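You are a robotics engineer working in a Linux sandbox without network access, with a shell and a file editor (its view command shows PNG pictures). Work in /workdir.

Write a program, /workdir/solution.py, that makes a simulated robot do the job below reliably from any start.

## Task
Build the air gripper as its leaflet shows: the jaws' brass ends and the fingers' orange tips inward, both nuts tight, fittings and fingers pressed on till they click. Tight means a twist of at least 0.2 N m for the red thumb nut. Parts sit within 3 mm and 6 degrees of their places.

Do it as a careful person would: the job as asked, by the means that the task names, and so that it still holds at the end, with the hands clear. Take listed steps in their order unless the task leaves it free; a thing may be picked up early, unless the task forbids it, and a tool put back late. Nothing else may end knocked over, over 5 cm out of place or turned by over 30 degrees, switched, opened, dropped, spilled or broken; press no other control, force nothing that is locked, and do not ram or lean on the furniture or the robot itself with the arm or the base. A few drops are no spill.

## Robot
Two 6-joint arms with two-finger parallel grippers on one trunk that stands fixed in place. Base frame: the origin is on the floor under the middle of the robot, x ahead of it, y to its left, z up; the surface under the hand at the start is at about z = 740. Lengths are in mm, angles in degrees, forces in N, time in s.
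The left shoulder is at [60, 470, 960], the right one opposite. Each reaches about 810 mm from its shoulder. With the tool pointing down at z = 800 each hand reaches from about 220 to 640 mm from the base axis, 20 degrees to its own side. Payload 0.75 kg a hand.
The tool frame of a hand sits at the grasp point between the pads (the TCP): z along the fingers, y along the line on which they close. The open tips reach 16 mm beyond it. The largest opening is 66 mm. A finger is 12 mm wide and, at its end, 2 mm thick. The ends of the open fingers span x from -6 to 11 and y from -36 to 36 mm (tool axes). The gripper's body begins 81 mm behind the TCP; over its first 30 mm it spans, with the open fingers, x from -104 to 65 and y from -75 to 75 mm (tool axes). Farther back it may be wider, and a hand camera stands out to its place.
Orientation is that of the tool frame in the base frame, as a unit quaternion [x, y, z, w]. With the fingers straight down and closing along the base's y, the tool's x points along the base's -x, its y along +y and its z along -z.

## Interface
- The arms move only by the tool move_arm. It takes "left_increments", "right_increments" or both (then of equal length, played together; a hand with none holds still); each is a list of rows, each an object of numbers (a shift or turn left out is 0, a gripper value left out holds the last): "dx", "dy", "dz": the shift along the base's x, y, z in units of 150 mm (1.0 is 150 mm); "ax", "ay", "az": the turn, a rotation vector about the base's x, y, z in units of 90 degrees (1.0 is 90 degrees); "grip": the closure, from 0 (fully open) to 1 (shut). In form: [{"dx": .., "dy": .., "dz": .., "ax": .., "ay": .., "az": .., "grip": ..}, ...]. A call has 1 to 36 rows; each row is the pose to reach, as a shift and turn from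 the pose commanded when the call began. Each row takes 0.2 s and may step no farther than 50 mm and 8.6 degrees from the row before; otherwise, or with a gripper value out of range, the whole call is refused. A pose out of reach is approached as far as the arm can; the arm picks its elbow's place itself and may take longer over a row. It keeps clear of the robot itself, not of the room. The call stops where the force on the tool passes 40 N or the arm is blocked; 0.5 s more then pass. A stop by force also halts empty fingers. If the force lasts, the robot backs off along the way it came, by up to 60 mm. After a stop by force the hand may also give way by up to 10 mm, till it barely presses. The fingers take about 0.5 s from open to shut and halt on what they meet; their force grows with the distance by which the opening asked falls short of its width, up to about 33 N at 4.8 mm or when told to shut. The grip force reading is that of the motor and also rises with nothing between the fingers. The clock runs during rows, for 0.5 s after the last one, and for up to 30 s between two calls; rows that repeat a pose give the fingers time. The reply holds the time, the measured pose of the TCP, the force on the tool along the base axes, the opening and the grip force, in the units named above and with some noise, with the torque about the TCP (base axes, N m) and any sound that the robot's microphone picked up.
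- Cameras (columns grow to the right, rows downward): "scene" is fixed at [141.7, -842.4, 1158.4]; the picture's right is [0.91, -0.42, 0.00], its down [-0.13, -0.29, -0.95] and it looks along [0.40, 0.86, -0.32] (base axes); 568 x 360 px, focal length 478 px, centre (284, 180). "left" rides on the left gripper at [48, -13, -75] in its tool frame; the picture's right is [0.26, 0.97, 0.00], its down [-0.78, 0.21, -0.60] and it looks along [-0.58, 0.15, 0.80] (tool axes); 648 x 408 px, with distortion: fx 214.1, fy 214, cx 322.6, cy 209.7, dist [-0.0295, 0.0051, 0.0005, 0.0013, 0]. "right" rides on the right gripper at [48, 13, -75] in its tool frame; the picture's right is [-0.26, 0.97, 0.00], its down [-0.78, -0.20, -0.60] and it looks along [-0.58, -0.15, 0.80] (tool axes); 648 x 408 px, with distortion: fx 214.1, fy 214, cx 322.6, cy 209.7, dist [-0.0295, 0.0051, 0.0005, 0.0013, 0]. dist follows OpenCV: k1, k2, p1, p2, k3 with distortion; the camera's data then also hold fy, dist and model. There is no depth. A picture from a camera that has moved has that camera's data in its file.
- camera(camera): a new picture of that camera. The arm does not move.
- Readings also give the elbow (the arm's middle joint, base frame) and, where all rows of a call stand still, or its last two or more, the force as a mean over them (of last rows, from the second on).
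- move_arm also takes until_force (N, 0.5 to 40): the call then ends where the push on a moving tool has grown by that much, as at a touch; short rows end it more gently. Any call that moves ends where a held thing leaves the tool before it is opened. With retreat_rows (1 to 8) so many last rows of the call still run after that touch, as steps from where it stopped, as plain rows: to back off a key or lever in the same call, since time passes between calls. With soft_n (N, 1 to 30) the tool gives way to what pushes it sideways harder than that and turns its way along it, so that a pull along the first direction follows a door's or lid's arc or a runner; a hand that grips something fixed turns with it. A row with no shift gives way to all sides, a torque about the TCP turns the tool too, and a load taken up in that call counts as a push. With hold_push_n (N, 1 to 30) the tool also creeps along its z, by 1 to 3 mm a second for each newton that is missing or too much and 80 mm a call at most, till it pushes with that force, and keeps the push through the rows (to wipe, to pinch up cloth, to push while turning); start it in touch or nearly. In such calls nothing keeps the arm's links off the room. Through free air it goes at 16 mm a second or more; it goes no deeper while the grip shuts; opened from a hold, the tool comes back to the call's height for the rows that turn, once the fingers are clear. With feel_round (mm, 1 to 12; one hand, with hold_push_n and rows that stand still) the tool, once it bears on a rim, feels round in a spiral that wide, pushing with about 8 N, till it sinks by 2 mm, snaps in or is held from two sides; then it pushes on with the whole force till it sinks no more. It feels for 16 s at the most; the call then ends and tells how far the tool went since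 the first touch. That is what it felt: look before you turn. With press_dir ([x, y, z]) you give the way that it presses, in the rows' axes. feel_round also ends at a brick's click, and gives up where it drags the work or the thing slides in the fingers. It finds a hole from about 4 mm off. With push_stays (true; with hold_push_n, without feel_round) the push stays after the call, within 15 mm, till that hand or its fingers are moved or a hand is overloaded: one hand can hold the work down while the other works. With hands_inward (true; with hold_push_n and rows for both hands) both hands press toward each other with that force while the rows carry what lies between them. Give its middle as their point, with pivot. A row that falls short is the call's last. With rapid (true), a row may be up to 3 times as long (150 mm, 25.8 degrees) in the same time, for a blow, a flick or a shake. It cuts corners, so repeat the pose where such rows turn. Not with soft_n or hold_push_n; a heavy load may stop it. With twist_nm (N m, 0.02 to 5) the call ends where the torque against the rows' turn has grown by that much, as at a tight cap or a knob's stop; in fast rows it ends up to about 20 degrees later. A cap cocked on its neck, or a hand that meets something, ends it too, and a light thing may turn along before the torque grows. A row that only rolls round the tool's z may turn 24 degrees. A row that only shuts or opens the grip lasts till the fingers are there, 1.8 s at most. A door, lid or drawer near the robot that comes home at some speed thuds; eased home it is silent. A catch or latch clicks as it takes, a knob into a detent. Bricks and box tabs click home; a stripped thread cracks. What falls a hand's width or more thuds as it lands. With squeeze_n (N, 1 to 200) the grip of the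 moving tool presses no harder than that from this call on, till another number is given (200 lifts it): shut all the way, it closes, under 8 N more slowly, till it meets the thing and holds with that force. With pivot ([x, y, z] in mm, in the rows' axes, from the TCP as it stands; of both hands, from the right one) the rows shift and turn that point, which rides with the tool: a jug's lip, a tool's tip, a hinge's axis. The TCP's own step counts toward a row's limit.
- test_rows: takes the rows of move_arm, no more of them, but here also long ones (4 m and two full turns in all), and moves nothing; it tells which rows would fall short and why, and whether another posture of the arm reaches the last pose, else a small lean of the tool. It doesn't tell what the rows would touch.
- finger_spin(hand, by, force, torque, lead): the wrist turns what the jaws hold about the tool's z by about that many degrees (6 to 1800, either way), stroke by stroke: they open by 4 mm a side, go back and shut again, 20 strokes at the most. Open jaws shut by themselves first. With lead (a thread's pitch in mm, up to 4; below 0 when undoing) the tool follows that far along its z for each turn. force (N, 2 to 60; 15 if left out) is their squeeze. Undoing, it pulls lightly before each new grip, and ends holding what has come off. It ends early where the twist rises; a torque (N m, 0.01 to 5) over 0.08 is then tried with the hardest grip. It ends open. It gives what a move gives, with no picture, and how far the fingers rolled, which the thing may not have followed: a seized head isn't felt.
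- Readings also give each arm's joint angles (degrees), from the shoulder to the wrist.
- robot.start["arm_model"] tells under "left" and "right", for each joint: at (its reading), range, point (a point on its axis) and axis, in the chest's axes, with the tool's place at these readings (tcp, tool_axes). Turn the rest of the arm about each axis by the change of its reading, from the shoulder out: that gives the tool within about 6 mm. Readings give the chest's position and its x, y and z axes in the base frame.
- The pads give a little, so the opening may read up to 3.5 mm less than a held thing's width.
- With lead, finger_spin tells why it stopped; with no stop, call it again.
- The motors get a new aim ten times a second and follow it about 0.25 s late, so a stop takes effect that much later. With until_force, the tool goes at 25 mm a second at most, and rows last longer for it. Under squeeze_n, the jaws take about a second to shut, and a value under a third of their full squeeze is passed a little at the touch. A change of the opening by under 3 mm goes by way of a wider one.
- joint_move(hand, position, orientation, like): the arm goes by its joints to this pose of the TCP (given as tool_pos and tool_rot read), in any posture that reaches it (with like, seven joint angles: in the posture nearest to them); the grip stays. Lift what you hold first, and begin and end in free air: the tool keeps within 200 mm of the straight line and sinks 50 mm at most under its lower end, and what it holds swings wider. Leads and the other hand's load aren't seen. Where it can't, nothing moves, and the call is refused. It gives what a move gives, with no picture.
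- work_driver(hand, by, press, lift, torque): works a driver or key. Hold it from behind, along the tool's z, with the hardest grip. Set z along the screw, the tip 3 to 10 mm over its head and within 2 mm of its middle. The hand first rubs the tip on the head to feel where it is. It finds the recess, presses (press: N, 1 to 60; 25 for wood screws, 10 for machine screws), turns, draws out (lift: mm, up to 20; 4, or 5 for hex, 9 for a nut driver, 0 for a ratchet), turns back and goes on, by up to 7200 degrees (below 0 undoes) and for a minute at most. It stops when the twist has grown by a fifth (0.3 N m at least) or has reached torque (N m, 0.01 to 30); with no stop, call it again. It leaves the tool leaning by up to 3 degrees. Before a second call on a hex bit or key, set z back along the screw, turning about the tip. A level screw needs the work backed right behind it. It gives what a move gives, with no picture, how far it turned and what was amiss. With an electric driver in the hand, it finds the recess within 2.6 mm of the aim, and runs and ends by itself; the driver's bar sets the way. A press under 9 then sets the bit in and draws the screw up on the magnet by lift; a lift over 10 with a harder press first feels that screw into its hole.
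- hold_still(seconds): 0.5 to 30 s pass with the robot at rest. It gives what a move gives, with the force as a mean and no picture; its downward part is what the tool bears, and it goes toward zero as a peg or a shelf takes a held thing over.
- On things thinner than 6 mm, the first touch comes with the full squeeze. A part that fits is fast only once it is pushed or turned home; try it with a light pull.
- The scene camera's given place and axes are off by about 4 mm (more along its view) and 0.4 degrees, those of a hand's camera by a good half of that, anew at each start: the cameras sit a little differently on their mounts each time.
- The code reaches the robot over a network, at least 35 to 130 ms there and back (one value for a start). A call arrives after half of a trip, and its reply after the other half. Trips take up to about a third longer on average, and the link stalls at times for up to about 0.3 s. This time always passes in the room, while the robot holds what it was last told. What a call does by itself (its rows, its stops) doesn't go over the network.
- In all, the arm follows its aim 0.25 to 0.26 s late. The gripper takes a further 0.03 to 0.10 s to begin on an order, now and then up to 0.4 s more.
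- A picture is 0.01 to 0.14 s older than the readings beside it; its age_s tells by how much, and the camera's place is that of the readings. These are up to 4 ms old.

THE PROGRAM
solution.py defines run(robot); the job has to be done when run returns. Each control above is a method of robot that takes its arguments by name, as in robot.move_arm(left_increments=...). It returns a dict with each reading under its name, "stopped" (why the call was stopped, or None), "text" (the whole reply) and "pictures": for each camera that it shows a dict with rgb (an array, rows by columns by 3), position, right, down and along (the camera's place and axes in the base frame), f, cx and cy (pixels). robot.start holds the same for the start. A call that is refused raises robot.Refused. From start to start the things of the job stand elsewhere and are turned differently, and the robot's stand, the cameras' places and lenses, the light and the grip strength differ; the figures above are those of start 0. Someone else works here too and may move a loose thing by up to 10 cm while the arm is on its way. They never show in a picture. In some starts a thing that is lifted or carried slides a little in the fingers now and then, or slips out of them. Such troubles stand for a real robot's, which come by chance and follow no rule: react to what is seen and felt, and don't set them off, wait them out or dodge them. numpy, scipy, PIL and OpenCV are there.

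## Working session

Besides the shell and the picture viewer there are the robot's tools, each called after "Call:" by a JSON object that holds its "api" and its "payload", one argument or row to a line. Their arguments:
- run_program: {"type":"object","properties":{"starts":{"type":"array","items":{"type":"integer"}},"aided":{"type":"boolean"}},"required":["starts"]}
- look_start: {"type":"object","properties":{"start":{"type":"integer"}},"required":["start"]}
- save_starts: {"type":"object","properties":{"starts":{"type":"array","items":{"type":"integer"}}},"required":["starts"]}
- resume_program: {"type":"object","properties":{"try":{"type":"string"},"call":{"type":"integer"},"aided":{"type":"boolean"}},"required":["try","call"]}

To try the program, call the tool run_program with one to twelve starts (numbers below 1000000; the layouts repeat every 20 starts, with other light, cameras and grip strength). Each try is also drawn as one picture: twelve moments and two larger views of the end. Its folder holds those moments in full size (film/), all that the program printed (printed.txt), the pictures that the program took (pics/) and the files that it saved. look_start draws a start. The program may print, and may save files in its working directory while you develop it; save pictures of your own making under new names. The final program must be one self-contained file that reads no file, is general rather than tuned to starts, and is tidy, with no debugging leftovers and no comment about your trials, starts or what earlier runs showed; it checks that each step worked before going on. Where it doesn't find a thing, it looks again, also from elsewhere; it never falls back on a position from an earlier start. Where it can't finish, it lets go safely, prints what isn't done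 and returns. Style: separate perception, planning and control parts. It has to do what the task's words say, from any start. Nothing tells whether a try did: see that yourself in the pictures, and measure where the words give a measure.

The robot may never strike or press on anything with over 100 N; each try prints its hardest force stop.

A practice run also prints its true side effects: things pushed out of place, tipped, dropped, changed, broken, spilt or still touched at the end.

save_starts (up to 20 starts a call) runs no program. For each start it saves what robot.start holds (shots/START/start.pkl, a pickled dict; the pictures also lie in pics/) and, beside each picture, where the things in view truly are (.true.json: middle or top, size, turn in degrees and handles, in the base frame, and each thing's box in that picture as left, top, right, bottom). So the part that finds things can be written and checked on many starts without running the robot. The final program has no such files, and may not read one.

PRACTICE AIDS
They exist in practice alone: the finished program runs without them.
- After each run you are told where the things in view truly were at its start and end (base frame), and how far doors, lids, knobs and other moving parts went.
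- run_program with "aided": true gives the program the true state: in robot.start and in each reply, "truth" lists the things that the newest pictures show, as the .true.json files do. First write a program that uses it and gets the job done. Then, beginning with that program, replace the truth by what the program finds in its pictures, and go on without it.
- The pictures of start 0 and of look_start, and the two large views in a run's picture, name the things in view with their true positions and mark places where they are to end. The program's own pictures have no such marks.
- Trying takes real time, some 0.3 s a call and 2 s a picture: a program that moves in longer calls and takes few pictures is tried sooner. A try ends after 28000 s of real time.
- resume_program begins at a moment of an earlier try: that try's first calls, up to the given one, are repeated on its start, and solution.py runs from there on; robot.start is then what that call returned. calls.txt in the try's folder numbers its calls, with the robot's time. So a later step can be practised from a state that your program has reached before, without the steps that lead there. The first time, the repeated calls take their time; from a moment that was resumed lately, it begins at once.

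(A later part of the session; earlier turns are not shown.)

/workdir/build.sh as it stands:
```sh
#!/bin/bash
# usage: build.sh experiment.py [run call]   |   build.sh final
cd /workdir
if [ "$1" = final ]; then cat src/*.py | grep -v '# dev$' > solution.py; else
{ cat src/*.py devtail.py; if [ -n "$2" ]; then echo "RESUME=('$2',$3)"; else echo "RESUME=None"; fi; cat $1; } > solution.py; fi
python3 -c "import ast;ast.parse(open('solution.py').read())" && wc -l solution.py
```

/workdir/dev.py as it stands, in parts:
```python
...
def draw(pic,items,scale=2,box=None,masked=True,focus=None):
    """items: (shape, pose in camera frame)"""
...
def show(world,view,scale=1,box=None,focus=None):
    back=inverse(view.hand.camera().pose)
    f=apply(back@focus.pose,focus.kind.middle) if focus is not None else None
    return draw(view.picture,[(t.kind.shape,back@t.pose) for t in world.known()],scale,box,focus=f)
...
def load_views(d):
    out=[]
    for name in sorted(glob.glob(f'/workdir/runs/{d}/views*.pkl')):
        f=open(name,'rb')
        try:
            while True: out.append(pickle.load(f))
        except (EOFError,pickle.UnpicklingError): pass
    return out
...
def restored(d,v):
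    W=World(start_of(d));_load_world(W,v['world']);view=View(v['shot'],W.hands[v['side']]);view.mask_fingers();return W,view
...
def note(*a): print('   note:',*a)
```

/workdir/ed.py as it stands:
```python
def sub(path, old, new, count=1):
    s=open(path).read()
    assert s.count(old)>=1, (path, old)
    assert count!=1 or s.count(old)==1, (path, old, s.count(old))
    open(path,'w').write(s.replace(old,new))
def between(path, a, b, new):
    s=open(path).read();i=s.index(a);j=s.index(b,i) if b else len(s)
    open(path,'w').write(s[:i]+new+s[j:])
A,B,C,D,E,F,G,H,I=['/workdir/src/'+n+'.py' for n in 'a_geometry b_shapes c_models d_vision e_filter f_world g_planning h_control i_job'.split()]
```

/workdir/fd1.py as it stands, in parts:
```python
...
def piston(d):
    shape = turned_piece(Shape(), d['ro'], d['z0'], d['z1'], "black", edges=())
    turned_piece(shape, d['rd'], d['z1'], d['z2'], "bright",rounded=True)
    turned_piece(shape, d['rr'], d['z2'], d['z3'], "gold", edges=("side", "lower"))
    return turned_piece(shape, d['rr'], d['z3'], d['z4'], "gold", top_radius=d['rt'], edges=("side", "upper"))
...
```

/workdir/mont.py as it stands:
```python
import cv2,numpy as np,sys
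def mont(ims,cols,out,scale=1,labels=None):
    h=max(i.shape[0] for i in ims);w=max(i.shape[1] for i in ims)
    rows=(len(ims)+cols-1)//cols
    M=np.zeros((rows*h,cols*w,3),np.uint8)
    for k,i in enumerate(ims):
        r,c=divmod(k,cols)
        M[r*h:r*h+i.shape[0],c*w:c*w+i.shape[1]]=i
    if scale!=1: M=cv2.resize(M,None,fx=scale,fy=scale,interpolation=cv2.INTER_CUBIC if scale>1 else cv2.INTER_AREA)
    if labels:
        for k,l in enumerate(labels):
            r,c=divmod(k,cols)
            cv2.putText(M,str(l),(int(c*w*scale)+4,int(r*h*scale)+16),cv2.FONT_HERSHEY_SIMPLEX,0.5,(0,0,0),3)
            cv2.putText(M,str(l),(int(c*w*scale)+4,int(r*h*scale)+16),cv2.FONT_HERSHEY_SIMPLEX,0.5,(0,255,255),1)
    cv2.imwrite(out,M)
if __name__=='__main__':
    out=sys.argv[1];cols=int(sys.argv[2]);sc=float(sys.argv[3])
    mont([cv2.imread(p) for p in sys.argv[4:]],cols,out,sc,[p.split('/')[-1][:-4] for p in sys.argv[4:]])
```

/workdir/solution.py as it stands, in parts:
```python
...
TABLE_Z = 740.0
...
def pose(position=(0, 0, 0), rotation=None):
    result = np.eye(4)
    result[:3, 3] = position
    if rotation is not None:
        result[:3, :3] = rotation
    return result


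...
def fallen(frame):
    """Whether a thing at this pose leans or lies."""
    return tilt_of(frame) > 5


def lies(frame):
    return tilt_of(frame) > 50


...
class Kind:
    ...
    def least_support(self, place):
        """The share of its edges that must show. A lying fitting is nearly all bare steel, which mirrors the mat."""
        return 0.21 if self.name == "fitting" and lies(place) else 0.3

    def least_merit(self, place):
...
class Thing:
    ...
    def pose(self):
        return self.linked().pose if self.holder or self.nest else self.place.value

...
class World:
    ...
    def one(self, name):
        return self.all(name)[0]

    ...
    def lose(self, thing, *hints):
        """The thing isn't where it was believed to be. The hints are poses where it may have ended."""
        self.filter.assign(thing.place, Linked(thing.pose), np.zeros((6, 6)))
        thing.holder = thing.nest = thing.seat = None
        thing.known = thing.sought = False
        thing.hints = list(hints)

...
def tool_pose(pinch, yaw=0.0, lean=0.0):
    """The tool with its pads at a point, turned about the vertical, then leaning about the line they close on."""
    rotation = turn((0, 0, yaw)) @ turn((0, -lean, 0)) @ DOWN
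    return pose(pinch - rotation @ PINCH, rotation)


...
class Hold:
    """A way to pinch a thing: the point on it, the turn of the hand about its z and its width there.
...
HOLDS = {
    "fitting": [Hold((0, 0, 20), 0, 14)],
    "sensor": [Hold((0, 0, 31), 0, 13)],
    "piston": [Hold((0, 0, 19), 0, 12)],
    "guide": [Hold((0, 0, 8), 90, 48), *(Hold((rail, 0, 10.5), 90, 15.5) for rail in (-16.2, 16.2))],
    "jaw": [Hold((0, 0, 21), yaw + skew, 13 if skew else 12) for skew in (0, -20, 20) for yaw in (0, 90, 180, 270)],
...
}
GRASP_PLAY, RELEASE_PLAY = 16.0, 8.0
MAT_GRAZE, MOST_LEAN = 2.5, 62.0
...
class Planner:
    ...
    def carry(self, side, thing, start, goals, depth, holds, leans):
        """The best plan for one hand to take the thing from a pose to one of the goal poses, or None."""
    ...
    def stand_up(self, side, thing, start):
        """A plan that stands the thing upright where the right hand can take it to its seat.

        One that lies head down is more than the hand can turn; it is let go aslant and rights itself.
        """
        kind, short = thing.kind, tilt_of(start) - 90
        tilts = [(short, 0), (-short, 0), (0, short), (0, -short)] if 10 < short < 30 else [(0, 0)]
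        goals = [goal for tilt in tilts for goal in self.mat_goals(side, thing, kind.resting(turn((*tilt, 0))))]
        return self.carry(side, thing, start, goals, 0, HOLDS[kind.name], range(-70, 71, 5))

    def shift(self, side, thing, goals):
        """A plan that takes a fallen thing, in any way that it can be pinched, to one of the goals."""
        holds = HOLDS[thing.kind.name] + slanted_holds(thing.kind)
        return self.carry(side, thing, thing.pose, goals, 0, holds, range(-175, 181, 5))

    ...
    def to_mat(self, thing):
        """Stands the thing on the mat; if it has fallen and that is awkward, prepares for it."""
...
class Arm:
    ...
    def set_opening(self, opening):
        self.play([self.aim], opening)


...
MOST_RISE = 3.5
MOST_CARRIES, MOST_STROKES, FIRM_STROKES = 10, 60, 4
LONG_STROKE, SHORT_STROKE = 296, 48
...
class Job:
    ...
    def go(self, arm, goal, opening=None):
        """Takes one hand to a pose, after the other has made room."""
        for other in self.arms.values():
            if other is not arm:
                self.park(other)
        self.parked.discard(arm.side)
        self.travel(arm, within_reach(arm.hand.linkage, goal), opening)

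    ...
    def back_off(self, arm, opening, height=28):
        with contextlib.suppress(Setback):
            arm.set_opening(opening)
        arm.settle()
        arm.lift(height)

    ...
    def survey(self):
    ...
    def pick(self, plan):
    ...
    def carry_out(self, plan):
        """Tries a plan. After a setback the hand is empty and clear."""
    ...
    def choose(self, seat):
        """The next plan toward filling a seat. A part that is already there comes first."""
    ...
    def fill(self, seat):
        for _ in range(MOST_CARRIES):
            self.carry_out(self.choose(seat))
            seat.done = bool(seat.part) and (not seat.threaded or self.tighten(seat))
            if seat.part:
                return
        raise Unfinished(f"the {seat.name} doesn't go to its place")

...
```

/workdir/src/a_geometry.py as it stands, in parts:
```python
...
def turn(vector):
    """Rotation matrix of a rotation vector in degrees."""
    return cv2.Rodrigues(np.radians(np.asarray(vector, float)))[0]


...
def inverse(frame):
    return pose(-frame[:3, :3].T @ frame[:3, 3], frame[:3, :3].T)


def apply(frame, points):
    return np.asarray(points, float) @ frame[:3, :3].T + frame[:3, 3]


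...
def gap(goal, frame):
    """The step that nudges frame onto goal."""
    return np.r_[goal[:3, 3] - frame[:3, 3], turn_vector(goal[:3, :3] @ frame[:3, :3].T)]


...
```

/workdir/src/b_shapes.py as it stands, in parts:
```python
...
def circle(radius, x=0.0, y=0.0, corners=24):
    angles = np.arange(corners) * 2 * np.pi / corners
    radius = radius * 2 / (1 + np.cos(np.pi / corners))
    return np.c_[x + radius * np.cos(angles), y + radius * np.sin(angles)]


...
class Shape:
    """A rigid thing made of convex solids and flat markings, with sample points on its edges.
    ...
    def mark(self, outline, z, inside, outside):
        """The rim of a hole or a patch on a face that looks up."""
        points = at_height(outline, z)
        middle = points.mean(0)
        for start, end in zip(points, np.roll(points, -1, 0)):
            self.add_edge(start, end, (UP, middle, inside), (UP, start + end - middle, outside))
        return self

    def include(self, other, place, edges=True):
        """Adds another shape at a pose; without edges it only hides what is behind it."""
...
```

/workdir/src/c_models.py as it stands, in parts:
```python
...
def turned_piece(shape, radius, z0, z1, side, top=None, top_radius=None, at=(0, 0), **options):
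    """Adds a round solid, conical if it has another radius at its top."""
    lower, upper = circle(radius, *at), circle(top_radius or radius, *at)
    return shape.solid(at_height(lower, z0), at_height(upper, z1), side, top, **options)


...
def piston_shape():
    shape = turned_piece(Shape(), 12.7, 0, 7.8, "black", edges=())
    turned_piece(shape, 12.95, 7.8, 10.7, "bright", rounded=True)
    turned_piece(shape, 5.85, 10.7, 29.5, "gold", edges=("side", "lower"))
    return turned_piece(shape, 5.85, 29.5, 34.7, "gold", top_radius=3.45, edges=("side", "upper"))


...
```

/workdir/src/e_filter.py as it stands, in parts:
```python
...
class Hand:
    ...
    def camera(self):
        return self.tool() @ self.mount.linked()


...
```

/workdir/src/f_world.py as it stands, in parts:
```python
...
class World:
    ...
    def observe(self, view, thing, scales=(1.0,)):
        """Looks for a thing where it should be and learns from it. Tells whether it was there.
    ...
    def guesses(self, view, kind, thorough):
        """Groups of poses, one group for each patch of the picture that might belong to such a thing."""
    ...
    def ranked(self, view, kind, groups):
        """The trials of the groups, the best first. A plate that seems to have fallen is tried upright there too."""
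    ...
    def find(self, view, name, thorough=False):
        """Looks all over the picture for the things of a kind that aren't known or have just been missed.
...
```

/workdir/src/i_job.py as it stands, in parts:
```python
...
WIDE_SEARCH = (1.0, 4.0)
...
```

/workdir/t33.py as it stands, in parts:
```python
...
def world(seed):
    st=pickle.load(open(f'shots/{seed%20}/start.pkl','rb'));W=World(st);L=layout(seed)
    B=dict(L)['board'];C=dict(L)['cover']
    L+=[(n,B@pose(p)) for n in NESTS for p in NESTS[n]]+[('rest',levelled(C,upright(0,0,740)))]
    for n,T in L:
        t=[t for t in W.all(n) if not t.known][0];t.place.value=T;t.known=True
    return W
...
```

```bash
cd /workdir; python3 - <<'E'
from ed import *
sub(G,"""GRASP_PLAY, RELEASE_PLAY =""","""LYING_HOLDS = {**HOLDS, "piston": [Hold((0, 0, 24.5), 0, 12)]}
GRASP_PLAY, RELEASE_PLAY =""")
sub(G,"""        return self.carry(side, thing, start, goals, 0, HOLDS[kind.name], range(-70, 71, 5))
""","""        holds = (LYING_HOLDS if lies(start) else HOLDS)[kind.name]
        return self.carry(side, thing, start, goals, 0, holds, range(-70, 71, 5))
""")
sub(G,"holds = HOLDS[thing.kind.name] + slanted_holds","holds = LYING_HOLDS[thing.kind.name] + slanted_holds")
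sub(I,"FIRM_STROKES = 10, 60, 4","FIRM_STROKES = 14, 60, 4")
E
cat > exq.py <<'E'
def _experiment(job, plan):
    rng = np.random.default_rng(int(abs(job.robot.start['right_tool_pos'][0]) * 10))
    job.survey(); piston = job.world.one('piston'); seat = job.seats[4]; done = 0
    for round_ in range(4):
        plan = job.planner.to_mat(piston); arm = job.arms[plan.side]
        try:
            job.pick(plan)
            spot = (rng.uniform(290, 400), rng.uniform(-150, -50), TABLE_Z + 75)
            job.go(arm, tool_pose(spot, rng.uniform(-70, 70), rng.choice([-50, 50])))
            note('DROP', piston.pose[:3, 3]); arm.set_opening(40)
        except Setback as s: note('exp setback', s); job.back_off(arm, 40)
        job.world.lose(piston); piston.staged = False
        try:
            for n in range(MOST_CARRIES):
                plan = job.choose(seat)
                if plan.seat or not fallen(piston.pose): done += 1; note('STOOD after', n); break
                job.carry_out(plan)
        except Unfinished as trouble:
            note('NOT FINISHED', repr(trouble)); break
    job.fill(seat); print('stood', done, seat.done)
E
./build.sh exq.py; sed -i '/print(f"Trying again/d;/print(f"Starting over/d' solution.py; python3 -c "import solution"
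```

```text
2457 solution.py
```

Call:
{"api": "run_program", "payload": {
  "starts": [429,305,311,316]
}}

```text
start 429: the program ran to its end; ended at 321 s after 149 calls; force stops 0; side effects: none; picture: runs/030_start429/film.png
truly, at the start (base frame, mm): gripper piston middle [569.0, 101.0, 773.0], turned 83.0 degrees; jaw guide middle [367.0, -245.0, 748.0], turned -75.0 degrees; blue cover plate middle [508.0, -365.0, 754.0], turned -78.0 degrees; sliding jaw middle [683.0, -170.0, 755.0], turned 106.0 degrees; yellow sensor middle [457.0, 171.0, 766.0], turned 83.0 degrees; sliding jaw middle [590.0, -339.0, 755.0], turned -80.0 degrees; yellow sensor middle [516.0, 163.0, 766.0], turned 83.0 degrees; gripper finger middle [619.0, -131.0, 766.0], turned -79.0 degrees; air fitting middle [450.0, 116.0, 761.0], turned 83.0 degrees; red thumb nut middle [443.0, 62.0, 769.0], turned 83.0 degrees; gripper finger middle [571.0, -268.0, 766.0], turned 95.0 degrees; air fitting middle [509.0, 109.0, 761.0], turned 83.0 degrees; red thumb nut middle [503.0, 54.0, 769.0], turned 83.0 degrees; kit board middle [509.0, 109.0, 752.0], turned -97.0 degrees; plate rest middle [508.0, -365.0, 746.0], turned -78.0 degrees
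truly, at the end (base frame, mm): gripper piston middle [525.0, -120.0, 795.0], turned 49.0 degrees; jaw guide middle [367.0, -245.0, 748.0], turned -75.0 degrees; blue cover plate middle [508.0, -365.0, 754.0], turned -78.0 degrees; sliding jaw middle [683.0, -170.0, 755.0], turned 106.0 degrees; yellow sensor middle [457.0, 171.0, 766.0], turned 83.0 degrees; sliding jaw middle [590.0, -339.0, 755.0], turned -80.0 degrees; yellow sensor middle [516.0, 163.0, 766.0], turned 83.0 degrees; gripper finger middle [619.0, -131.0, 766.0], turned -79.0 degrees; air fitting middle [450.0, 116.0, 761.0], turned 83.0 degrees; red thumb nut middle [443.0, 62.0, 769.0], turned 83.0 degrees; gripper finger middle [571.0, -268.0, 766.0], turned 95.0 degrees; air fitting middle [509.0, 109.0, 761.0], turned 83.0 degrees; red thumb nut middle [503.0, 54.0, 769.0], turned 83.0 degrees; kit board middle [509.0, 109.0, 752.0], turned -97.0 degrees; plate rest middle [508.0, -365.0, 746.0], turned -78.0 degrees; gripper leaflet middle [814.0, -128.0, 873.0], turned -91.0 degrees
stood 4 True

start 305: the program ran to its end; ended at 216 s after 109 calls; force stops 0; side effects: none; picture: runs/030_start305/film.png
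truly, at the start (base frame, mm): gripper piston middle [584.0, 118.0, 773.0], turned 70.0 degrees; jaw guide middle [349.0, -275.0, 748.0], turned -110.0 degrees; blue cover plate middle [462.0, -316.0, 754.0], turned -90.0 degrees; sliding jaw middle [586.0, -297.0, 755.0], turned 96.0 degrees; yellow sensor middle [491.0, 211.0, 766.0], turned 70.0 degrees; sliding jaw middle [608.0, -372.0, 755.0], turned -122.0 degrees; yellow sensor middle [547.0, 190.0, 766.0], turned 70.0 degrees; gripper finger middle [649.0, -207.0, 766.0], turned -97.0 degrees; air fitting middle [472.0, 160.0, 761.0], turned 70.0 degrees; red thumb nut middle [453.0, 108.0, 769.0], turned 70.0 degrees; gripper finger middle [674.0, -288.0, 766.0], turned 74.0 degrees; air fitting middle [528.0, 139.0, 761.0], turned 70.0 degrees; red thumb nut middle [509.0, 87.0, 769.0], turned 70.0 degrees; plate rest middle [462.0, -316.0, 746.0], turned -90.0 degrees; kit board middle [528.0, 139.0, 752.0], turned -110.0 degrees
truly, at the end (base frame, mm): gripper piston middle [525.0, -120.0, 795.0], turned 53.0 degrees; jaw guide middle [349.0, -275.0, 748.0], turned -110.0 degrees; blue cover plate middle [462.0, -316.0, 754.0], turned -90.0 degrees; sliding jaw middle [586.0, -297.0, 755.0], turned 96.0 degrees; yellow sensor middle [491.0, 211.0, 766.0], turned 70.0 degrees; sliding jaw middle [608.0, -372.0, 755.0], turned -122.0 degrees; yellow sensor middle [547.0, 190.0, 766.0], turned 70.0 degrees; gripper finger middle [649.0, -207.0, 766.0], turned -97.0 degrees; air fitting middle [472.0, 160.0, 761.0], turned 70.0 degrees; red thumb nut middle [453.0, 108.0, 769.0], turned 70.0 degrees; gripper finger middle [674.0, -288.0, 766.0], turned 74.0 degrees; air fitting middle [528.0,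 139.0, 761.0], turned 70.0 degrees; red thumb nut middle [509.0, 87.0, 769.0], turned 70.0 degrees; plate rest middle [462.0, -316.0, 746.0], turned -90.0 degrees; kit board middle [528.0, 139.0, 752.0], turned -110.0 degrees; gripper leaflet middle [813.0, -124.0, 873.0], turned -88.0 degrees
stood 4 True

start 311: the program ran to its end; ended at 432 s after 196 calls; force stops 0; side effects: none; picture: runs/030_start311/film.png
truly, at the start (base frame, mm): gripper piston middle [562.0, 173.0, 773.0], turned 120.0 degrees; jaw guide middle [329.0, -251.0, 748.0], turned -78.0 degrees; blue cover plate middle [449.0, -331.0, 754.0], turned -106.0 degrees; sliding jaw middle [637.0, -227.0, 755.0], turned 100.0 degrees; yellow sensor middle [431.0, 162.0, 766.0], turned 120.0 degrees; sliding jaw middle [536.0, -356.0, 755.0], turned -58.0 degrees; yellow sensor middle [483.0, 191.0, 766.0], turned 120.0 degrees; gripper finger middle [619.0, -301.0, 766.0], turned -80.0 degrees; air fitting middle [458.0, 114.0, 761.0], turned 120.0 degrees; red thumb nut middle [485.0, 66.0, 769.0], turned 120.0 degrees; gripper finger middle [552.0, -272.0, 766.0], turned 71.0 degrees; air fitting middle [510.0, 143.0, 761.0], turned 120.0 degrees; red thumb nut middle [537.0, 95.0, 769.0], turned 120.0 degrees; kit board middle [510.0, 143.0, 752.0], turned -60.0 degrees; plate rest middle [449.0, -331.0, 746.0], turned -106.0 degrees
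truly, at the end (base frame, mm): gripper piston middle [525.0, -120.0, 795.0], turned 23.0 degrees; jaw guide middle [329.0, -251.0, 748.0], turned -78.0 degrees; blue cover plate middle [449.0, -331.0, 754.0], turned -106.0 degrees; sliding jaw middle [637.0, -227.0, 755.0], turned 100.0 degrees; yellow sensor middle [431.0, 162.0, 766.0], turned 120.0 degrees; sliding jaw middle [536.0, -356.0, 755.0], turned -58.0 degrees; yellow sensor middle [483.0, 191.0, 766.0], turned 120.0 degrees; gripper finger middle [619.0, -301.0, 766.0], turned -80.0 degrees; air fitting middle [458.0, 114.0, 761.0], turned 120.0 degrees; red thumb nut middle [485.0, 66.0, 769.0], turned 120.0 degrees; gripper finger middle [552.0, -272.0, 766.0], turned 71.0 degrees; air fitting middle [510.0, 143.0, 761.0], turned 120.0 degrees; red thumb nut middle [537.0, 95.0, 769.0], turned 120.0 degrees; plate rest middle [449.0, -331.0, 746.0], turned -106.0 degrees; kit board middle [510.0, 143.0, 752.0], turned -60.0 degrees; gripper leaflet middle [824.0, -120.0, 873.0], turned -90.0 degrees
stood 4 True

start 316: the program ran to its end; ended at 308 s after 150 calls; force stops 0; side effects: none; picture: runs/030_start316/film.png
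truly, at the start (base frame, mm): gripper piston middle [572.0, 97.0, 773.0], turned 74.0 degrees; jaw guide middle [416.0, -199.0, 748.0], turned -83.0 degrees; blue cover plate middle [524.0, -306.0, 754.0], turned -100.0 degrees; sliding jaw middle [627.0, -132.0, 755.0], turned 62.0 degrees; yellow sensor middle [473.0, 184.0, 766.0], turned 74.0 degrees; sliding jaw middle [634.0, -337.0, 755.0], turned -60.0 degrees; yellow sensor middle [530.0, 167.0, 766.0], turned 74.0 degrees; gripper finger middle [640.0, -276.0, 766.0], turned -89.0 degrees; air fitting middle [457.0, 131.0, 761.0], turned 74.0 degrees; red thumb nut middle [442.0, 79.0, 769.0], turned 74.0 degrees; gripper finger middle [620.0, -399.0, 766.0], turned 103.0 degrees; air fitting middle [515.0, 114.0, 761.0], turned 74.0 degrees; red thumb nut middle [499.0, 62.0, 769.0], turned 74.0 degrees; kit board middle [515.0, 114.0, 752.0], turned -106.0 degrees; plate rest middle [524.0, -306.0, 746.0], turned -100.0 degrees
truly, at the end (base frame, mm): gripper piston middle [525.0, -120.0, 795.0], turned -62.0 degrees; jaw guide middle [417.0, -199.0, 748.0], turned -83.0 degrees; blue cover plate middle [524.0, -306.0, 754.0], turned -100.0 degrees; sliding jaw middle [627.0, -132.0, 755.0], turned 62.0 degrees; yellow sensor middle [473.0, 184.0, 766.0], turned 74.0 degrees; sliding jaw middle [634.0, -337.0, 755.0], turned -60.0 degrees; yellow sensor middle [530.0, 167.0, 766.0], turned 74.0 degrees; gripper finger middle [640.0, -276.0, 766.0], turned -89.0 degrees; air fitting middle [457.0, 131.0, 761.0], turned 74.0 degrees; red thumb nut middle [442.0, 79.0, 769.0], turned 74.0 degrees; gripper finger middle [620.0, -399.0, 766.0], turned 103.0 degrees; air fitting middle [515.0, 114.0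, 761.0], turned 74.0 degrees; red thumb nut middle [499.0, 62.0, 769.0], turned 74.0 degrees; plate rest middle [524.0, -306.0, 746.0], turned -100.0 degrees; gripper leaflet middle [758.0, -14.0, 873.0], turned -89.0 degrees; kit board middle [515.0, 114.0, 752.0], turned -106.0 degrees
stood 4 True
```

```bash
cd /workdir; cp old/final_028.py solution.py; for f in runs/030_*/notes.txt; do echo $f; grep -E "DROP|FOUND piston|PLAN|closed|SETBACK|STOOD|NOT FIN|exp setback" $f | awk '{ if ($3=="closed") printf "c%s ", $4; else if ($3=="PLAN") printf "%s%s ", substr($5,1,1),$7; else if ($3=="FOUND") printf "F(t%s) ", $NF; else if ($3=="SETBACK") printf "X[%s %s %s] ", $(NF-2), $(NF-1), $NF; else if ($3=="STOOD") printf "STOOD %s\n", $5; else printf "%s ", $3}'; echo; done
```

```text
runs/030_start305/notes.txt
c10.4 DROP F(t111) r-70 c10.7 STOOD 1
c10.6 DROP F(t0) STOOD 0
c10.6 DROP F(t0) STOOD 0
c10.6 DROP F(t111) r55 c25.1 r60 c10.5 X[free any more] STOOD 2
r4 c10.5 
runs/030_start311/notes.txt
c10.8 DROP F(t110) l70 c10.5 STOOD 1
c10.6 DROP F(t112) r115 X[where it was] r115 c24.4 X[hold the part] F(t111) r125 c24.1 X[hold the part] F(t111) r115 c10.5 r70 c10.5 STOOD 5
c10.7 exp F(t112) r110 c10.4 r70 c10.6 STOOD 2
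c10.7 DROP F(t109) r110 c24.2 X[hold the part] F(t111) r125 c10.4 r70 c10.8 STOOD 3
r4 c10.6 X[its way in] 
runs/030_start316/notes.txt
c10.5 DROP F(t111) r110 c10.6 r-70 c10.5 STOOD 2
c10.5 DROP F(t111) r110 c10.5 r70 c10.7 STOOD 2
c10.7 DROP F(t0) STOOD 0
c10.6 DROP F(t90) r95 c10.5 r60 c0.1 X[hold the part] F(t91) r60 c10.4 STOOD 3
r0 c10.3 
runs/030_start429/notes.txt
c10.6 DROP F(t111) l70 X[where it was] l70 c10.8 STOOD 2
c10.7 DROP F(t112) r115 c26.3 r-70 c10.8 STOOD 2
c10.8 DROP F(t91) r85 c33.9 X[hold the part] F(t110) r115 c10.7 r70 c10.9 STOOD 3
c10.7 DROP F(t0) STOOD 0
r4 c10.4 
```

```bash
cd /workdir; grep -E "FOUND piston|PLAN|closed|sight piston |at take" runs/030_start311/notes.txt | sed -n 12,34p | cut -c1-110; cat vw.py | head -30
```

```text
[46 109s] FOUND piston True 0.41 [427.9 -37.9 755.9] -162 112
[46 109s] PLAN piston right lean 115  yaw -162 (array([ 410. , -236.2]), 111) 19
[48 119s]    sight piston 0.37 
[50 122s] PLAN piston right lean 115  yaw -149 (array([ 410. , -236.2]), 111) 16
[52 129s]    sight piston 0.41 
[54 134s] at take, off [ 1.9  1.1 -0.5 -0.1  0.1 -0. ]
[55 135s] closed 24.4 33.2 [ 2.2  1.5  1.   0.   0.  -0. ]
[59 141s] FOUND piston True 0.36 [433.5 -35.4 756. ] -147 111
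[59 141s] PLAN piston right lean 125  yaw -147 (array([ 410. , -236.2]), 111) 27
[61 151s]    sight piston 0.44 
[63 155s] at take, off [ 1.4  1.8  1.  -0.1  0.  -0.2]
[64 156s] closed 24.1 33.3 [ 0.8  2.   1.3 -0.2  0.  -0.3]
[68 161s] FOUND piston True 0.44 [438.2 -31.3 756.1] -145 111
[68 161s] PLAN piston right lean 115  yaw -145 (array([ 410. , -236.2]), 111) 39
[70 172s]    sight piston 0.45 
[72 176s] at take, off [ 0.8 -0.8  2.3 -0.4  0.1  0.2]
[73 177s] closed 10.5 33.0 [ 1.  -0.4  2.3 -0.3 -0.1  0.3]
[79 188s] PLAN piston right lean 70  yaw -90 (array([ 414.4, -224.4]), 21) 71
[81 192s]    sight piston 0.57 
[83 196s] at take, off [ 1.4  1.6  0.4 -0.1  0.1  0.2]
[84 197s] closed 10.5 32.8 [ 1.   1.3  0.4 -0.2  0.1  0.2]
[92 215s]    sight piston 0.59 
[94 218s] at take, off [ 0.3  0.6  1.3  0.1  0.3 -0. ]
"""vw.py run scale half-box calls... : overlay of the believed world on the pictures"""
from dev import *
run,scale,box=sys.argv[1],float(sys.argv[2]),int(sys.argv[3]);calls=list(map(int,sys.argv[4:]));ims=[];lab=[]
for v in load_views(run):
    if v['call'] in calls or -v['call'] in calls:
        W,view=restored(run,v);back=inverse(view.hand.camera().pose)
        items=[(t.kind.shape,back@t.pose) for t in W.known() if t.kind.shape.rows] if v['call'] in calls else []
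        ims.append(draw(view.picture,items,scale,box or None,masked=False,focus=apply(inverse(view.hand.mount.value),(0,0,35))));lab.append(v['call'])
mont(ims,max(1,min(len(ims),int(1500//ims[0].shape[1]))),'v/a.png',labels=lab)
```

```bash
cd /workdir; python3 vw.py 030_start311 4 42 52 -52 61 70
```

```text
(no output)
```

View /workdir/v/a.png

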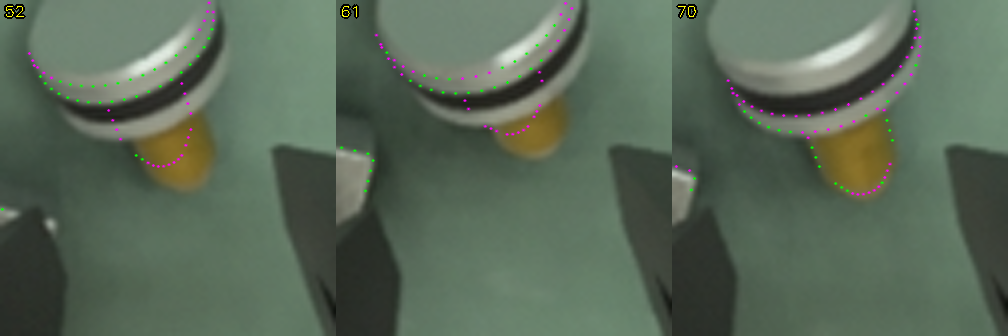

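```bash
cd /workdir; cat > t47.py <<'E'
from dev import *
import re,glob
ims=[];lab=[]
for run in ['030_start311','030_start429','030_start316','029_start429']:
    calls=[];lean=0
    for l in open(f'runs/{run}/notes.txt'):
        w=l.split()
        if 'PLAN' in l: lean=int(w[6]) if w[3]=='piston' else 0
        if 'sight piston ' in l and abs(lean)>=85: calls.append(int(w[0][1:]))
    for v in load_views(run):
        if v['call'] in calls:
            W,view=restored(run,v);p=W.one('piston');before=p.pose
            ok=W.observe(view,p,WIDE_SEARCH)
            back=inverse(view.hand.camera().pose)
            ims.append(draw(view.picture,[(p.kind.shape,back@p.pose)],2,50,masked=False,focus=apply(back@p.pose,p.kind.middle)))
            lab.append(f"{v['call']} {ok*p.support:.2f} d{np.linalg.norm(gap(p.pose,before)[:3]):.1f}")
mont(ims,7,'v/a.png',labels=lab)
E
python3 - <<'E'
from ed import *
sub(C,'''    turned_piece(shape, 12.95, 7.8, 10.7, "bright", rounded=True)
''','''    shape.include(Shape().mark(circle(11.8), 0, "steel", "any"), pose(rotation=turn((180, 0, 0))))
    turned_piece(shape, 12.95, 7.8, 10.7, "bright", rounded=True)
''')
E
head -12 dev.py | cut -c1-160; python3 t47.py
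```

```text
import pickle,glob,sys,os,json,time,itertools
import numpy as np,cv2
from mont import mont
np.set_printoptions(precision=2,suppress=True,linewidth=170)
for _f in sorted(glob.glob('/workdir/src/*.py')):
    exec(compile(open(_f).read(),_f,'exec'),globals())
def draw(pic,items,scale=2,box=None,masked=True,focus=None):
    """items: (shape, pose in camera frame)"""
    im=np.clip(255*(np.clip(pic.rgb,0,None)/255.)**0.8,0,255).astype(np.uint8)[:,:,::-1].copy()
    if masked: im[pic.free==0]=(im[pic.free==0]*0.7+np.array([40,0,0])).astype(np.uint8)
    E=[Edges(pic,s,T,[o for j,o in enumerate(items) if j!=i],most=3000) for i,(s,T) in enumerate(items)]
    if box is None: box=(0,0,*pic.size)
```

View /workdir/v/a.png

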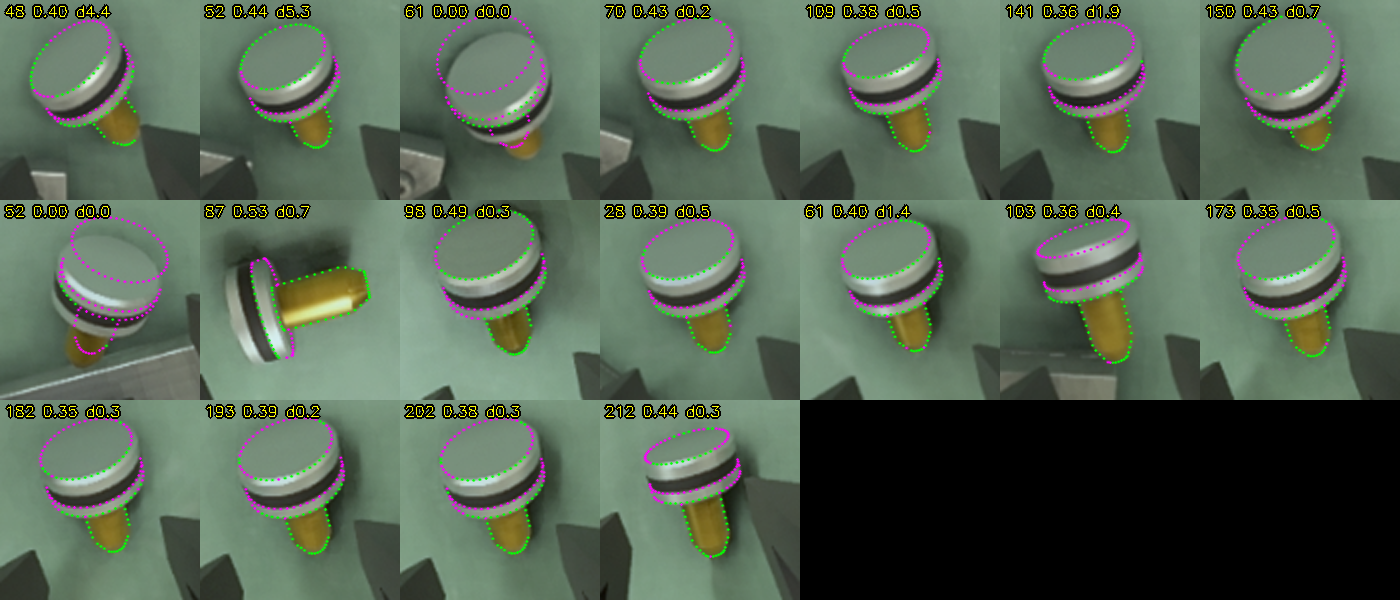

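```bash
cd /workdir; python3 - <<'E'
from ed import *
sub(C,'''    shape.include(Shape().mark(circle(11.8), 0, "steel", "any"), pose(rotation=turn((180, 0, 0))))
''','''    from_below = Shape().mark(circle(11.8), 0, "steel", "any").mark(circle(12.95), -4.2, "bright", "black")
    shape.include(from_below, pose(rotation=turn((180, 0, 0))))
''')
E
python3 t47.py; cat > t48.py <<'E'
from dev import *
ims=[];lab=[]
for run in ['030_start305','030_start311','030_start429','030_start316','029_start429']:
    calls={int(l.split()[0][1:]):l.split()[5] for l in open(f'runs/{run}/notes.txt') if 'FOUND piston' in l}
    for v in load_views(run):
        if v['call'] in calls:
            W,view=restored(run,v);p=W.one('piston');before=p.pose
            W.lose(p);W.find(view,'piston',True)
            back=inverse(view.hand.camera().pose)
            ims.append(draw(view.picture,[(p.kind.shape,back@p.pose)],2,40,masked=False,focus=apply(back@p.pose,p.kind.middle)))
            lab.append(f"{calls[v['call']]} {p.known*p.support:.2f} d{np.linalg.norm(gap(p.pose,before)[:3]):.0f}")
mont(ims,8,'v/b.png',labels=lab)
a,b=cv2.imread('v/a.png'),cv2.imread('v/b.png');w=max(a.shape[1],b.shape[1])
cv2.imwrite('v/a.png',np.vstack([np.pad(i,((0,0),(0,w-i.shape[1]),(0,0))) for i in (a,b)]))
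E
python3 t48.py | tail -3
```

```text
   note: FOUND piston True 0.45 [ 317.1 -110.6  756.3] 101 110
   note: LOST piston [ 319.7 -109.9  779.4]
   note: FOUND piston True 0.44 [ 319.  -106.2  756.3] 100 110
```

View /workdir/v/a.png

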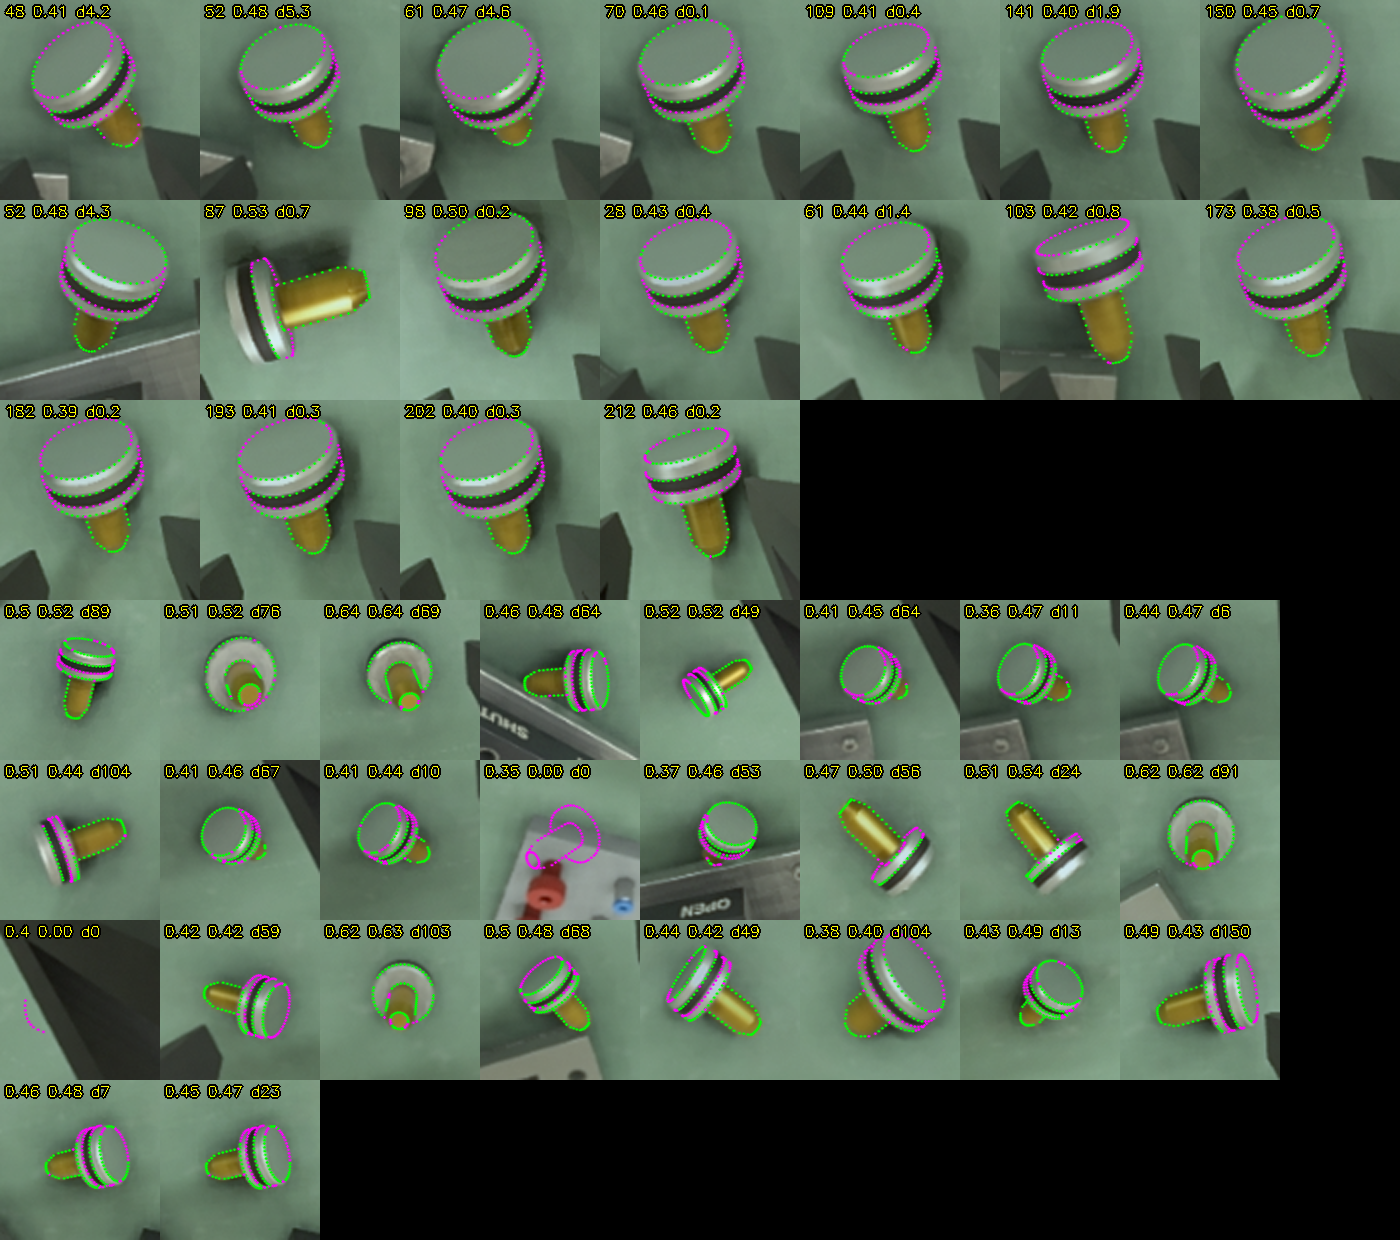

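```bash
cd /workdir; cat > t49.py <<'E'
from dev import *
ims=[];lab=[]
for run in ['030_start429','030_start316']:
    calls={int(l.split()[0][1:]):l for l in open(f'runs/{run}/notes.txt') if 'FOUND piston' in l}
    for v in load_views(run):
        if v['call']==min(calls):
            W,view=restored(run,v);p=W.one('piston');print(calls[v['call']].strip(),p.pose[:3,3])
            W.lose(p);R=W.ranked(view,p.kind,list(W.guesses(view,p.kind,True)))
            back=inverse(view.hand.camera().pose)
            for m,match,place in R[:2]:
                ims.append(draw(view.picture,[(p.kind.shape,match.pose)],3,40,masked=False,focus=apply(match.pose,p.kind.middle)));lab.append(f'{m:.2f} {match.support:.2f}')
mont(ims,4,'v/a.png',labels=lab)
E
python3 t49.py
```

```text
[23 50s] FOUND piston True 0.35 [355.1 149.2 756.1] -128 111 [327.3  74.7 807.7]
   note: LOST piston [327.3  74.7 807.7]
[26 55s] FOUND piston True 0.4 [386.3 -89.2 756.1] 154 111 [350.4 -73.9 799.4]
   note: LOST piston [350.4 -73.9 799.4]
```

View /workdir/v/a.png

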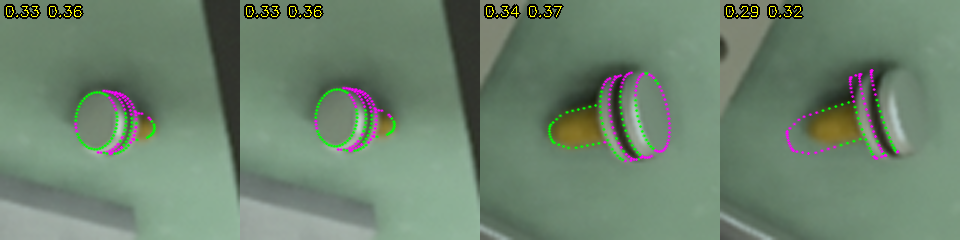

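```bash
cd /workdir; python3 - <<'E'
from ed import *
sub(C,'''        """The share of its edges that must show. A lying fitting is nearly all bare steel, which mirrors the mat."""
        return 0.21 if self.name == "fitting" and lies(place) else 0.3
''','''        """The share of its edges that must show. Lying, some parts show mostly bare steel, which mirrors the mat."""
        return {"fitting": 0.21, "piston": 0.27}.get(self.name, 0.3) if lies(place) else 0.3
''')
E
./build.sh exq.py; sed -i '/print(f"Trying again/d;/print(f"Starting over/d' solution.py; python3 -c "import solution"
```

```text
2459 solution.py
```

Call:
{"api": "run_program", "payload": {
  "starts": [429,311,316]
}}

```text
start 429: the program ran to its end; ended at 252 s after 118 calls; force stops 0; side effects: none; picture: runs/031_start429/film.png
truly, at the start (base frame, mm): gripper piston middle [569.0, 101.0, 773.0], turned 83.0 degrees; jaw guide middle [367.0, -245.0, 748.0], turned -75.0 degrees; blue cover plate middle [508.0, -365.0, 754.0], turned -78.0 degrees; sliding jaw middle [683.0, -170.0, 755.0], turned 106.0 degrees; yellow sensor middle [457.0, 171.0, 766.0], turned 83.0 degrees; sliding jaw middle [590.0, -339.0, 755.0], turned -80.0 degrees; yellow sensor middle [516.0, 163.0, 766.0], turned 83.0 degrees; gripper finger middle [619.0, -131.0, 766.0], turned -79.0 degrees; air fitting middle [450.0, 116.0, 761.0], turned 83.0 degrees; red thumb nut middle [443.0, 62.0, 769.0], turned 83.0 degrees; gripper finger middle [571.0, -268.0, 766.0], turned 95.0 degrees; air fitting middle [509.0, 109.0, 761.0], turned 83.0 degrees; red thumb nut middle [503.0, 54.0, 769.0], turned 83.0 degrees; kit board middle [509.0, 109.0, 752.0], turned -97.0 degrees;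 plate rest middle [508.0, -365.0, 746.0], turned -78.0 degrees
truly, at the end (base frame, mm): gripper piston middle [525.0, -120.0, 795.0], turned 14.0 degrees; jaw guide middle [367.0, -245.0, 748.0], turned -75.0 degrees; blue cover plate middle [508.0, -365.0, 754.0], turned -78.0 degrees; sliding jaw middle [683.0, -170.0, 755.0], turned 106.0 degrees; yellow sensor middle [457.0, 171.0, 766.0], turned 83.0 degrees; sliding jaw middle [590.0, -339.0, 755.0], turned -80.0 degrees; yellow sensor middle [516.0, 163.0, 766.0], turned 83.0 degrees; gripper finger middle [619.0, -131.0, 766.0], turned -79.0 degrees; air fitting middle [450.0, 116.0, 761.0], turned 83.0 degrees; red thumb nut middle [443.0, 62.0, 769.0], turned 83.0 degrees; gripper finger middle [571.0, -268.0, 766.0], turned 95.0 degrees; red thumb nut middle [503.0, 54.0, 769.0], turned 83.0 degrees; kit board middle [509.0, 109.0, 752.0], turned -97.0 degrees; plate rest middle [508.0, -365.0, 746.0], turned -78.0 degrees; gripper leaflet middle [814.0, -128.0, 873.0], turned -91.0 degrees; locating dowel middle [592.0, -537.0, 761.0], turned -90.0 degrees
stood 4 True

start 311: the program ran to its end; ended at 323 s after 150 calls; force stops 0; side effects: none; picture: runs/031_start311/film.png
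truly, at the start (base frame, mm): gripper piston middle [562.0, 173.0, 773.0], turned 120.0 degrees; jaw guide middle [329.0, -251.0, 748.0], turned -78.0 degrees; blue cover plate middle [449.0, -331.0, 754.0], turned -106.0 degrees; sliding jaw middle [637.0, -227.0, 755.0], turned 100.0 degrees; yellow sensor middle [431.0, 162.0, 766.0], turned 120.0 degrees; sliding jaw middle [536.0, -356.0, 755.0], turned -58.0 degrees; yellow sensor middle [483.0, 191.0, 766.0], turned 120.0 degrees; gripper finger middle [619.0, -301.0, 766.0], turned -80.0 degrees; air fitting middle [458.0, 114.0, 761.0], turned 120.0 degrees; red thumb nut middle [485.0, 66.0, 769.0], turned 120.0 degrees; gripper finger middle [552.0, -272.0, 766.0], turned 71.0 degrees; air fitting middle [510.0, 143.0, 761.0], turned 120.0 degrees; red thumb nut middle [537.0, 95.0, 769.0], turned 120.0 degrees; kit board middle [510.0, 143.0, 752.0], turned -60.0 degrees; plate rest middle [449.0, -331.0, 746.0], turned -106.0 degrees
truly, at the end (base frame, mm): gripper piston middle [525.0, -120.0, 795.0], turned -123.0 degrees; jaw guide middle [329.0, -251.0, 748.0], turned -78.0 degrees; blue cover plate middle [449.0, -331.0, 754.0], turned -106.0 degrees; sliding jaw middle [637.0, -227.0, 755.0], turned 100.0 degrees; yellow sensor middle [431.0, 162.0, 766.0], turned 120.0 degrees; sliding jaw middle [536.0, -356.0, 755.0], turned -58.0 degrees; yellow sensor middle [483.0, 191.0, 766.0], turned 120.0 degrees; gripper finger middle [619.0, -301.0, 766.0], turned -80.0 degrees; air fitting middle [458.0, 114.0, 761.0], turned 120.0 degrees; red thumb nut middle [485.0, 66.0, 769.0], turned 120.0 degrees; gripper finger middle [552.0, -272.0, 766.0], turned 71.0 degrees; air fitting middle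 [510.0, 143.0, 761.0], turned 120.0 degrees; red thumb nut middle [537.0, 95.0, 769.0], turned 120.0 degrees; plate rest middle [449.0, -331.0, 746.0], turned -106.0 degrees; kit board middle [510.0, 143.0, 752.0], turned -60.0 degrees; gripper leaflet middle [824.0, -120.0, 873.0], turned -90.0 degrees
stood 4 True

start 316: the program ran to its end; ended at 832 s after 549 calls; force stops 0; side effects: none; picture: runs/031_start316/film.png
truly, at the start (base frame, mm): gripper piston middle [572.0, 97.0, 773.0], turned 74.0 degrees; jaw guide middle [416.0, -199.0, 748.0], turned -83.0 degrees; blue cover plate middle [524.0, -306.0, 754.0], turned -100.0 degrees; sliding jaw middle [627.0, -132.0, 755.0], turned 62.0 degrees; yellow sensor middle [473.0, 184.0, 766.0], turned 74.0 degrees; sliding jaw middle [634.0, -337.0, 755.0], turned -60.0 degrees; yellow sensor middle [530.0, 167.0, 766.0], turned 74.0 degrees; gripper finger middle [640.0, -276.0, 766.0], turned -89.0 degrees; air fitting middle [457.0, 131.0, 761.0], turned 74.0 degrees; red thumb nut middle [442.0, 79.0, 769.0], turned 74.0 degrees; gripper finger middle [620.0, -399.0, 766.0], turned 103.0 degrees; air fitting middle [515.0, 114.0, 761.0], turned 74.0 degrees; red thumb nut middle [499.0, 62.0, 769.0], turned 74.0 degrees; kit board middle [515.0, 114.0, 752.0], turned -106.0 degrees; plate rest middle [524.0, -306.0, 746.0], turned -100.0 degrees
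truly, at the end (base frame, mm): gripper piston middle [327.0, -238.0, 757.0], turned -11.0 degrees; jaw guide middle [416.0, -199.0, 748.0], turned -83.0 degrees; blue cover plate middle [524.0, -306.0, 754.0], turned -100.0 degrees; sliding jaw middle [627.0, -132.0, 755.0], turned 62.0 degrees; sliding jaw middle [634.0, -337.0, 755.0], turned -60.0 degrees; yellow sensor middle [530.0, 167.0, 766.0], turned 74.0 degrees; gripper finger middle [640.0, -276.0, 766.0], turned -89.0 degrees; red thumb nut middle [442.0, 79.0, 769.0], turned 74.0 degrees; gripper finger middle [620.0, -399.0, 766.0], turned 103.0 degrees; air fitting middle [515.0, 114.0, 761.0], turned 74.0 degrees; red thumb nut middle [499.0, 62.0, 769.0], turned 74.0 degrees; plate rest middle [524.0, -306.0, 746.0], turned -100.0 degrees; kit board middle [515.0, 114.0, 752.0], turned -106.0 degrees
~~~~~^^^^^^^^^^^
  File "solution.py", line 2457, in _experiment
    job.fill(seat); print('stood', done, seat.done)
    ~~~~~~~~^^^^^^
  File "solution.py", line 2300, in fill
    raise Unfinished(f"the {seat.name} doesn't go to its place")
<run_path>.Unfinished: the piston doesn't go to its place
```

```bash
cd /workdir; cp old/final_028.py solution.py; for f in runs/031_*/notes.txt; do echo $f; grep -E "DROP|FOUND piston|PLAN|closed|SETBACK|STOOD|NOT FIN|exp setback" $f | awk '{ if ($3=="closed") printf "c%s ", $4; else if ($3=="PLAN") printf "%s%s ", substr($5,1,1),$7; else if ($3=="FOUND") printf "F(t%s) ", $NF; else if ($3=="SETBACK") printf "X[%s %s %s] ", $(NF-2), $(NF-1), $NF; else if ($3=="STOOD") printf "STOOD %s\n", $5; else printf "%s ", $3}'; echo; done
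```

```text
runs/031_start311/notes.txt
c10.7 DROP F(t111) r-70 c10.6 STOOD 1
c10.5 DROP F(t90) r90 c33.8 r-45 c10.6 STOOD 2
c10.5 DROP F(t111) r110 c10.4 r70 c10.5 STOOD 2
c10.5 DROP F(t111) r110 c10.5 r70 c10.5 STOOD 2
r4 c10.6 
runs/031_start316/notes.txt
c10.8 DROP F(t110) r110 c10.5 r-70 c10.6 STOOD 2
c10.3 DROP F(t0) STOOD 0
c10.8 DROP F(t0) STOOD 0
c10.5 DROP F(t0) STOOD 0
r0 c10.0 X[its way in] X[its way in] X[its way in] r0 c10.5 X[its way in] X[its way in] X[its way in] r0 c10.5 X[its way in] X[its way in] X[its way in] r0 c10.6 X[its way in] X[its way in] X[its way in] r0 c10.6 X[its way in] X[its way in] X[its way in] r0 c10.7 X[its way in] X[its way in] X[its way in] r0 c10.6 X[its way in] X[its way in] X[its way in] r0 c10.8 X[its way in] X[its way in] X[its way in] r0 c10.6 X[its way in] X[its way in] X[its way in] r0 c10.6 X[its way in] X[its way in] X[its way in] r0 c10.6 X[its way in] X[its way in] X[its way in] r0 c10.8 X[its way in] X[its way in] X[its way in] r0 c10.5 X[its way in] X[its way in] X[its way in] r0 c10.4 X[its way in] X[its way in] X[its way in] 
runs/031_start429/notes.txt
c10.7 DROP F(t0) STOOD 0
c10.7 DROP F(t111) r120 c10.5 r70 c10.8 STOOD 2
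c10.7 DROP F(t110) r125 c11.0 r70 c10.6 STOOD 2
c11.0 DROP F(t0) STOOD 0
r4 c10.7 
```

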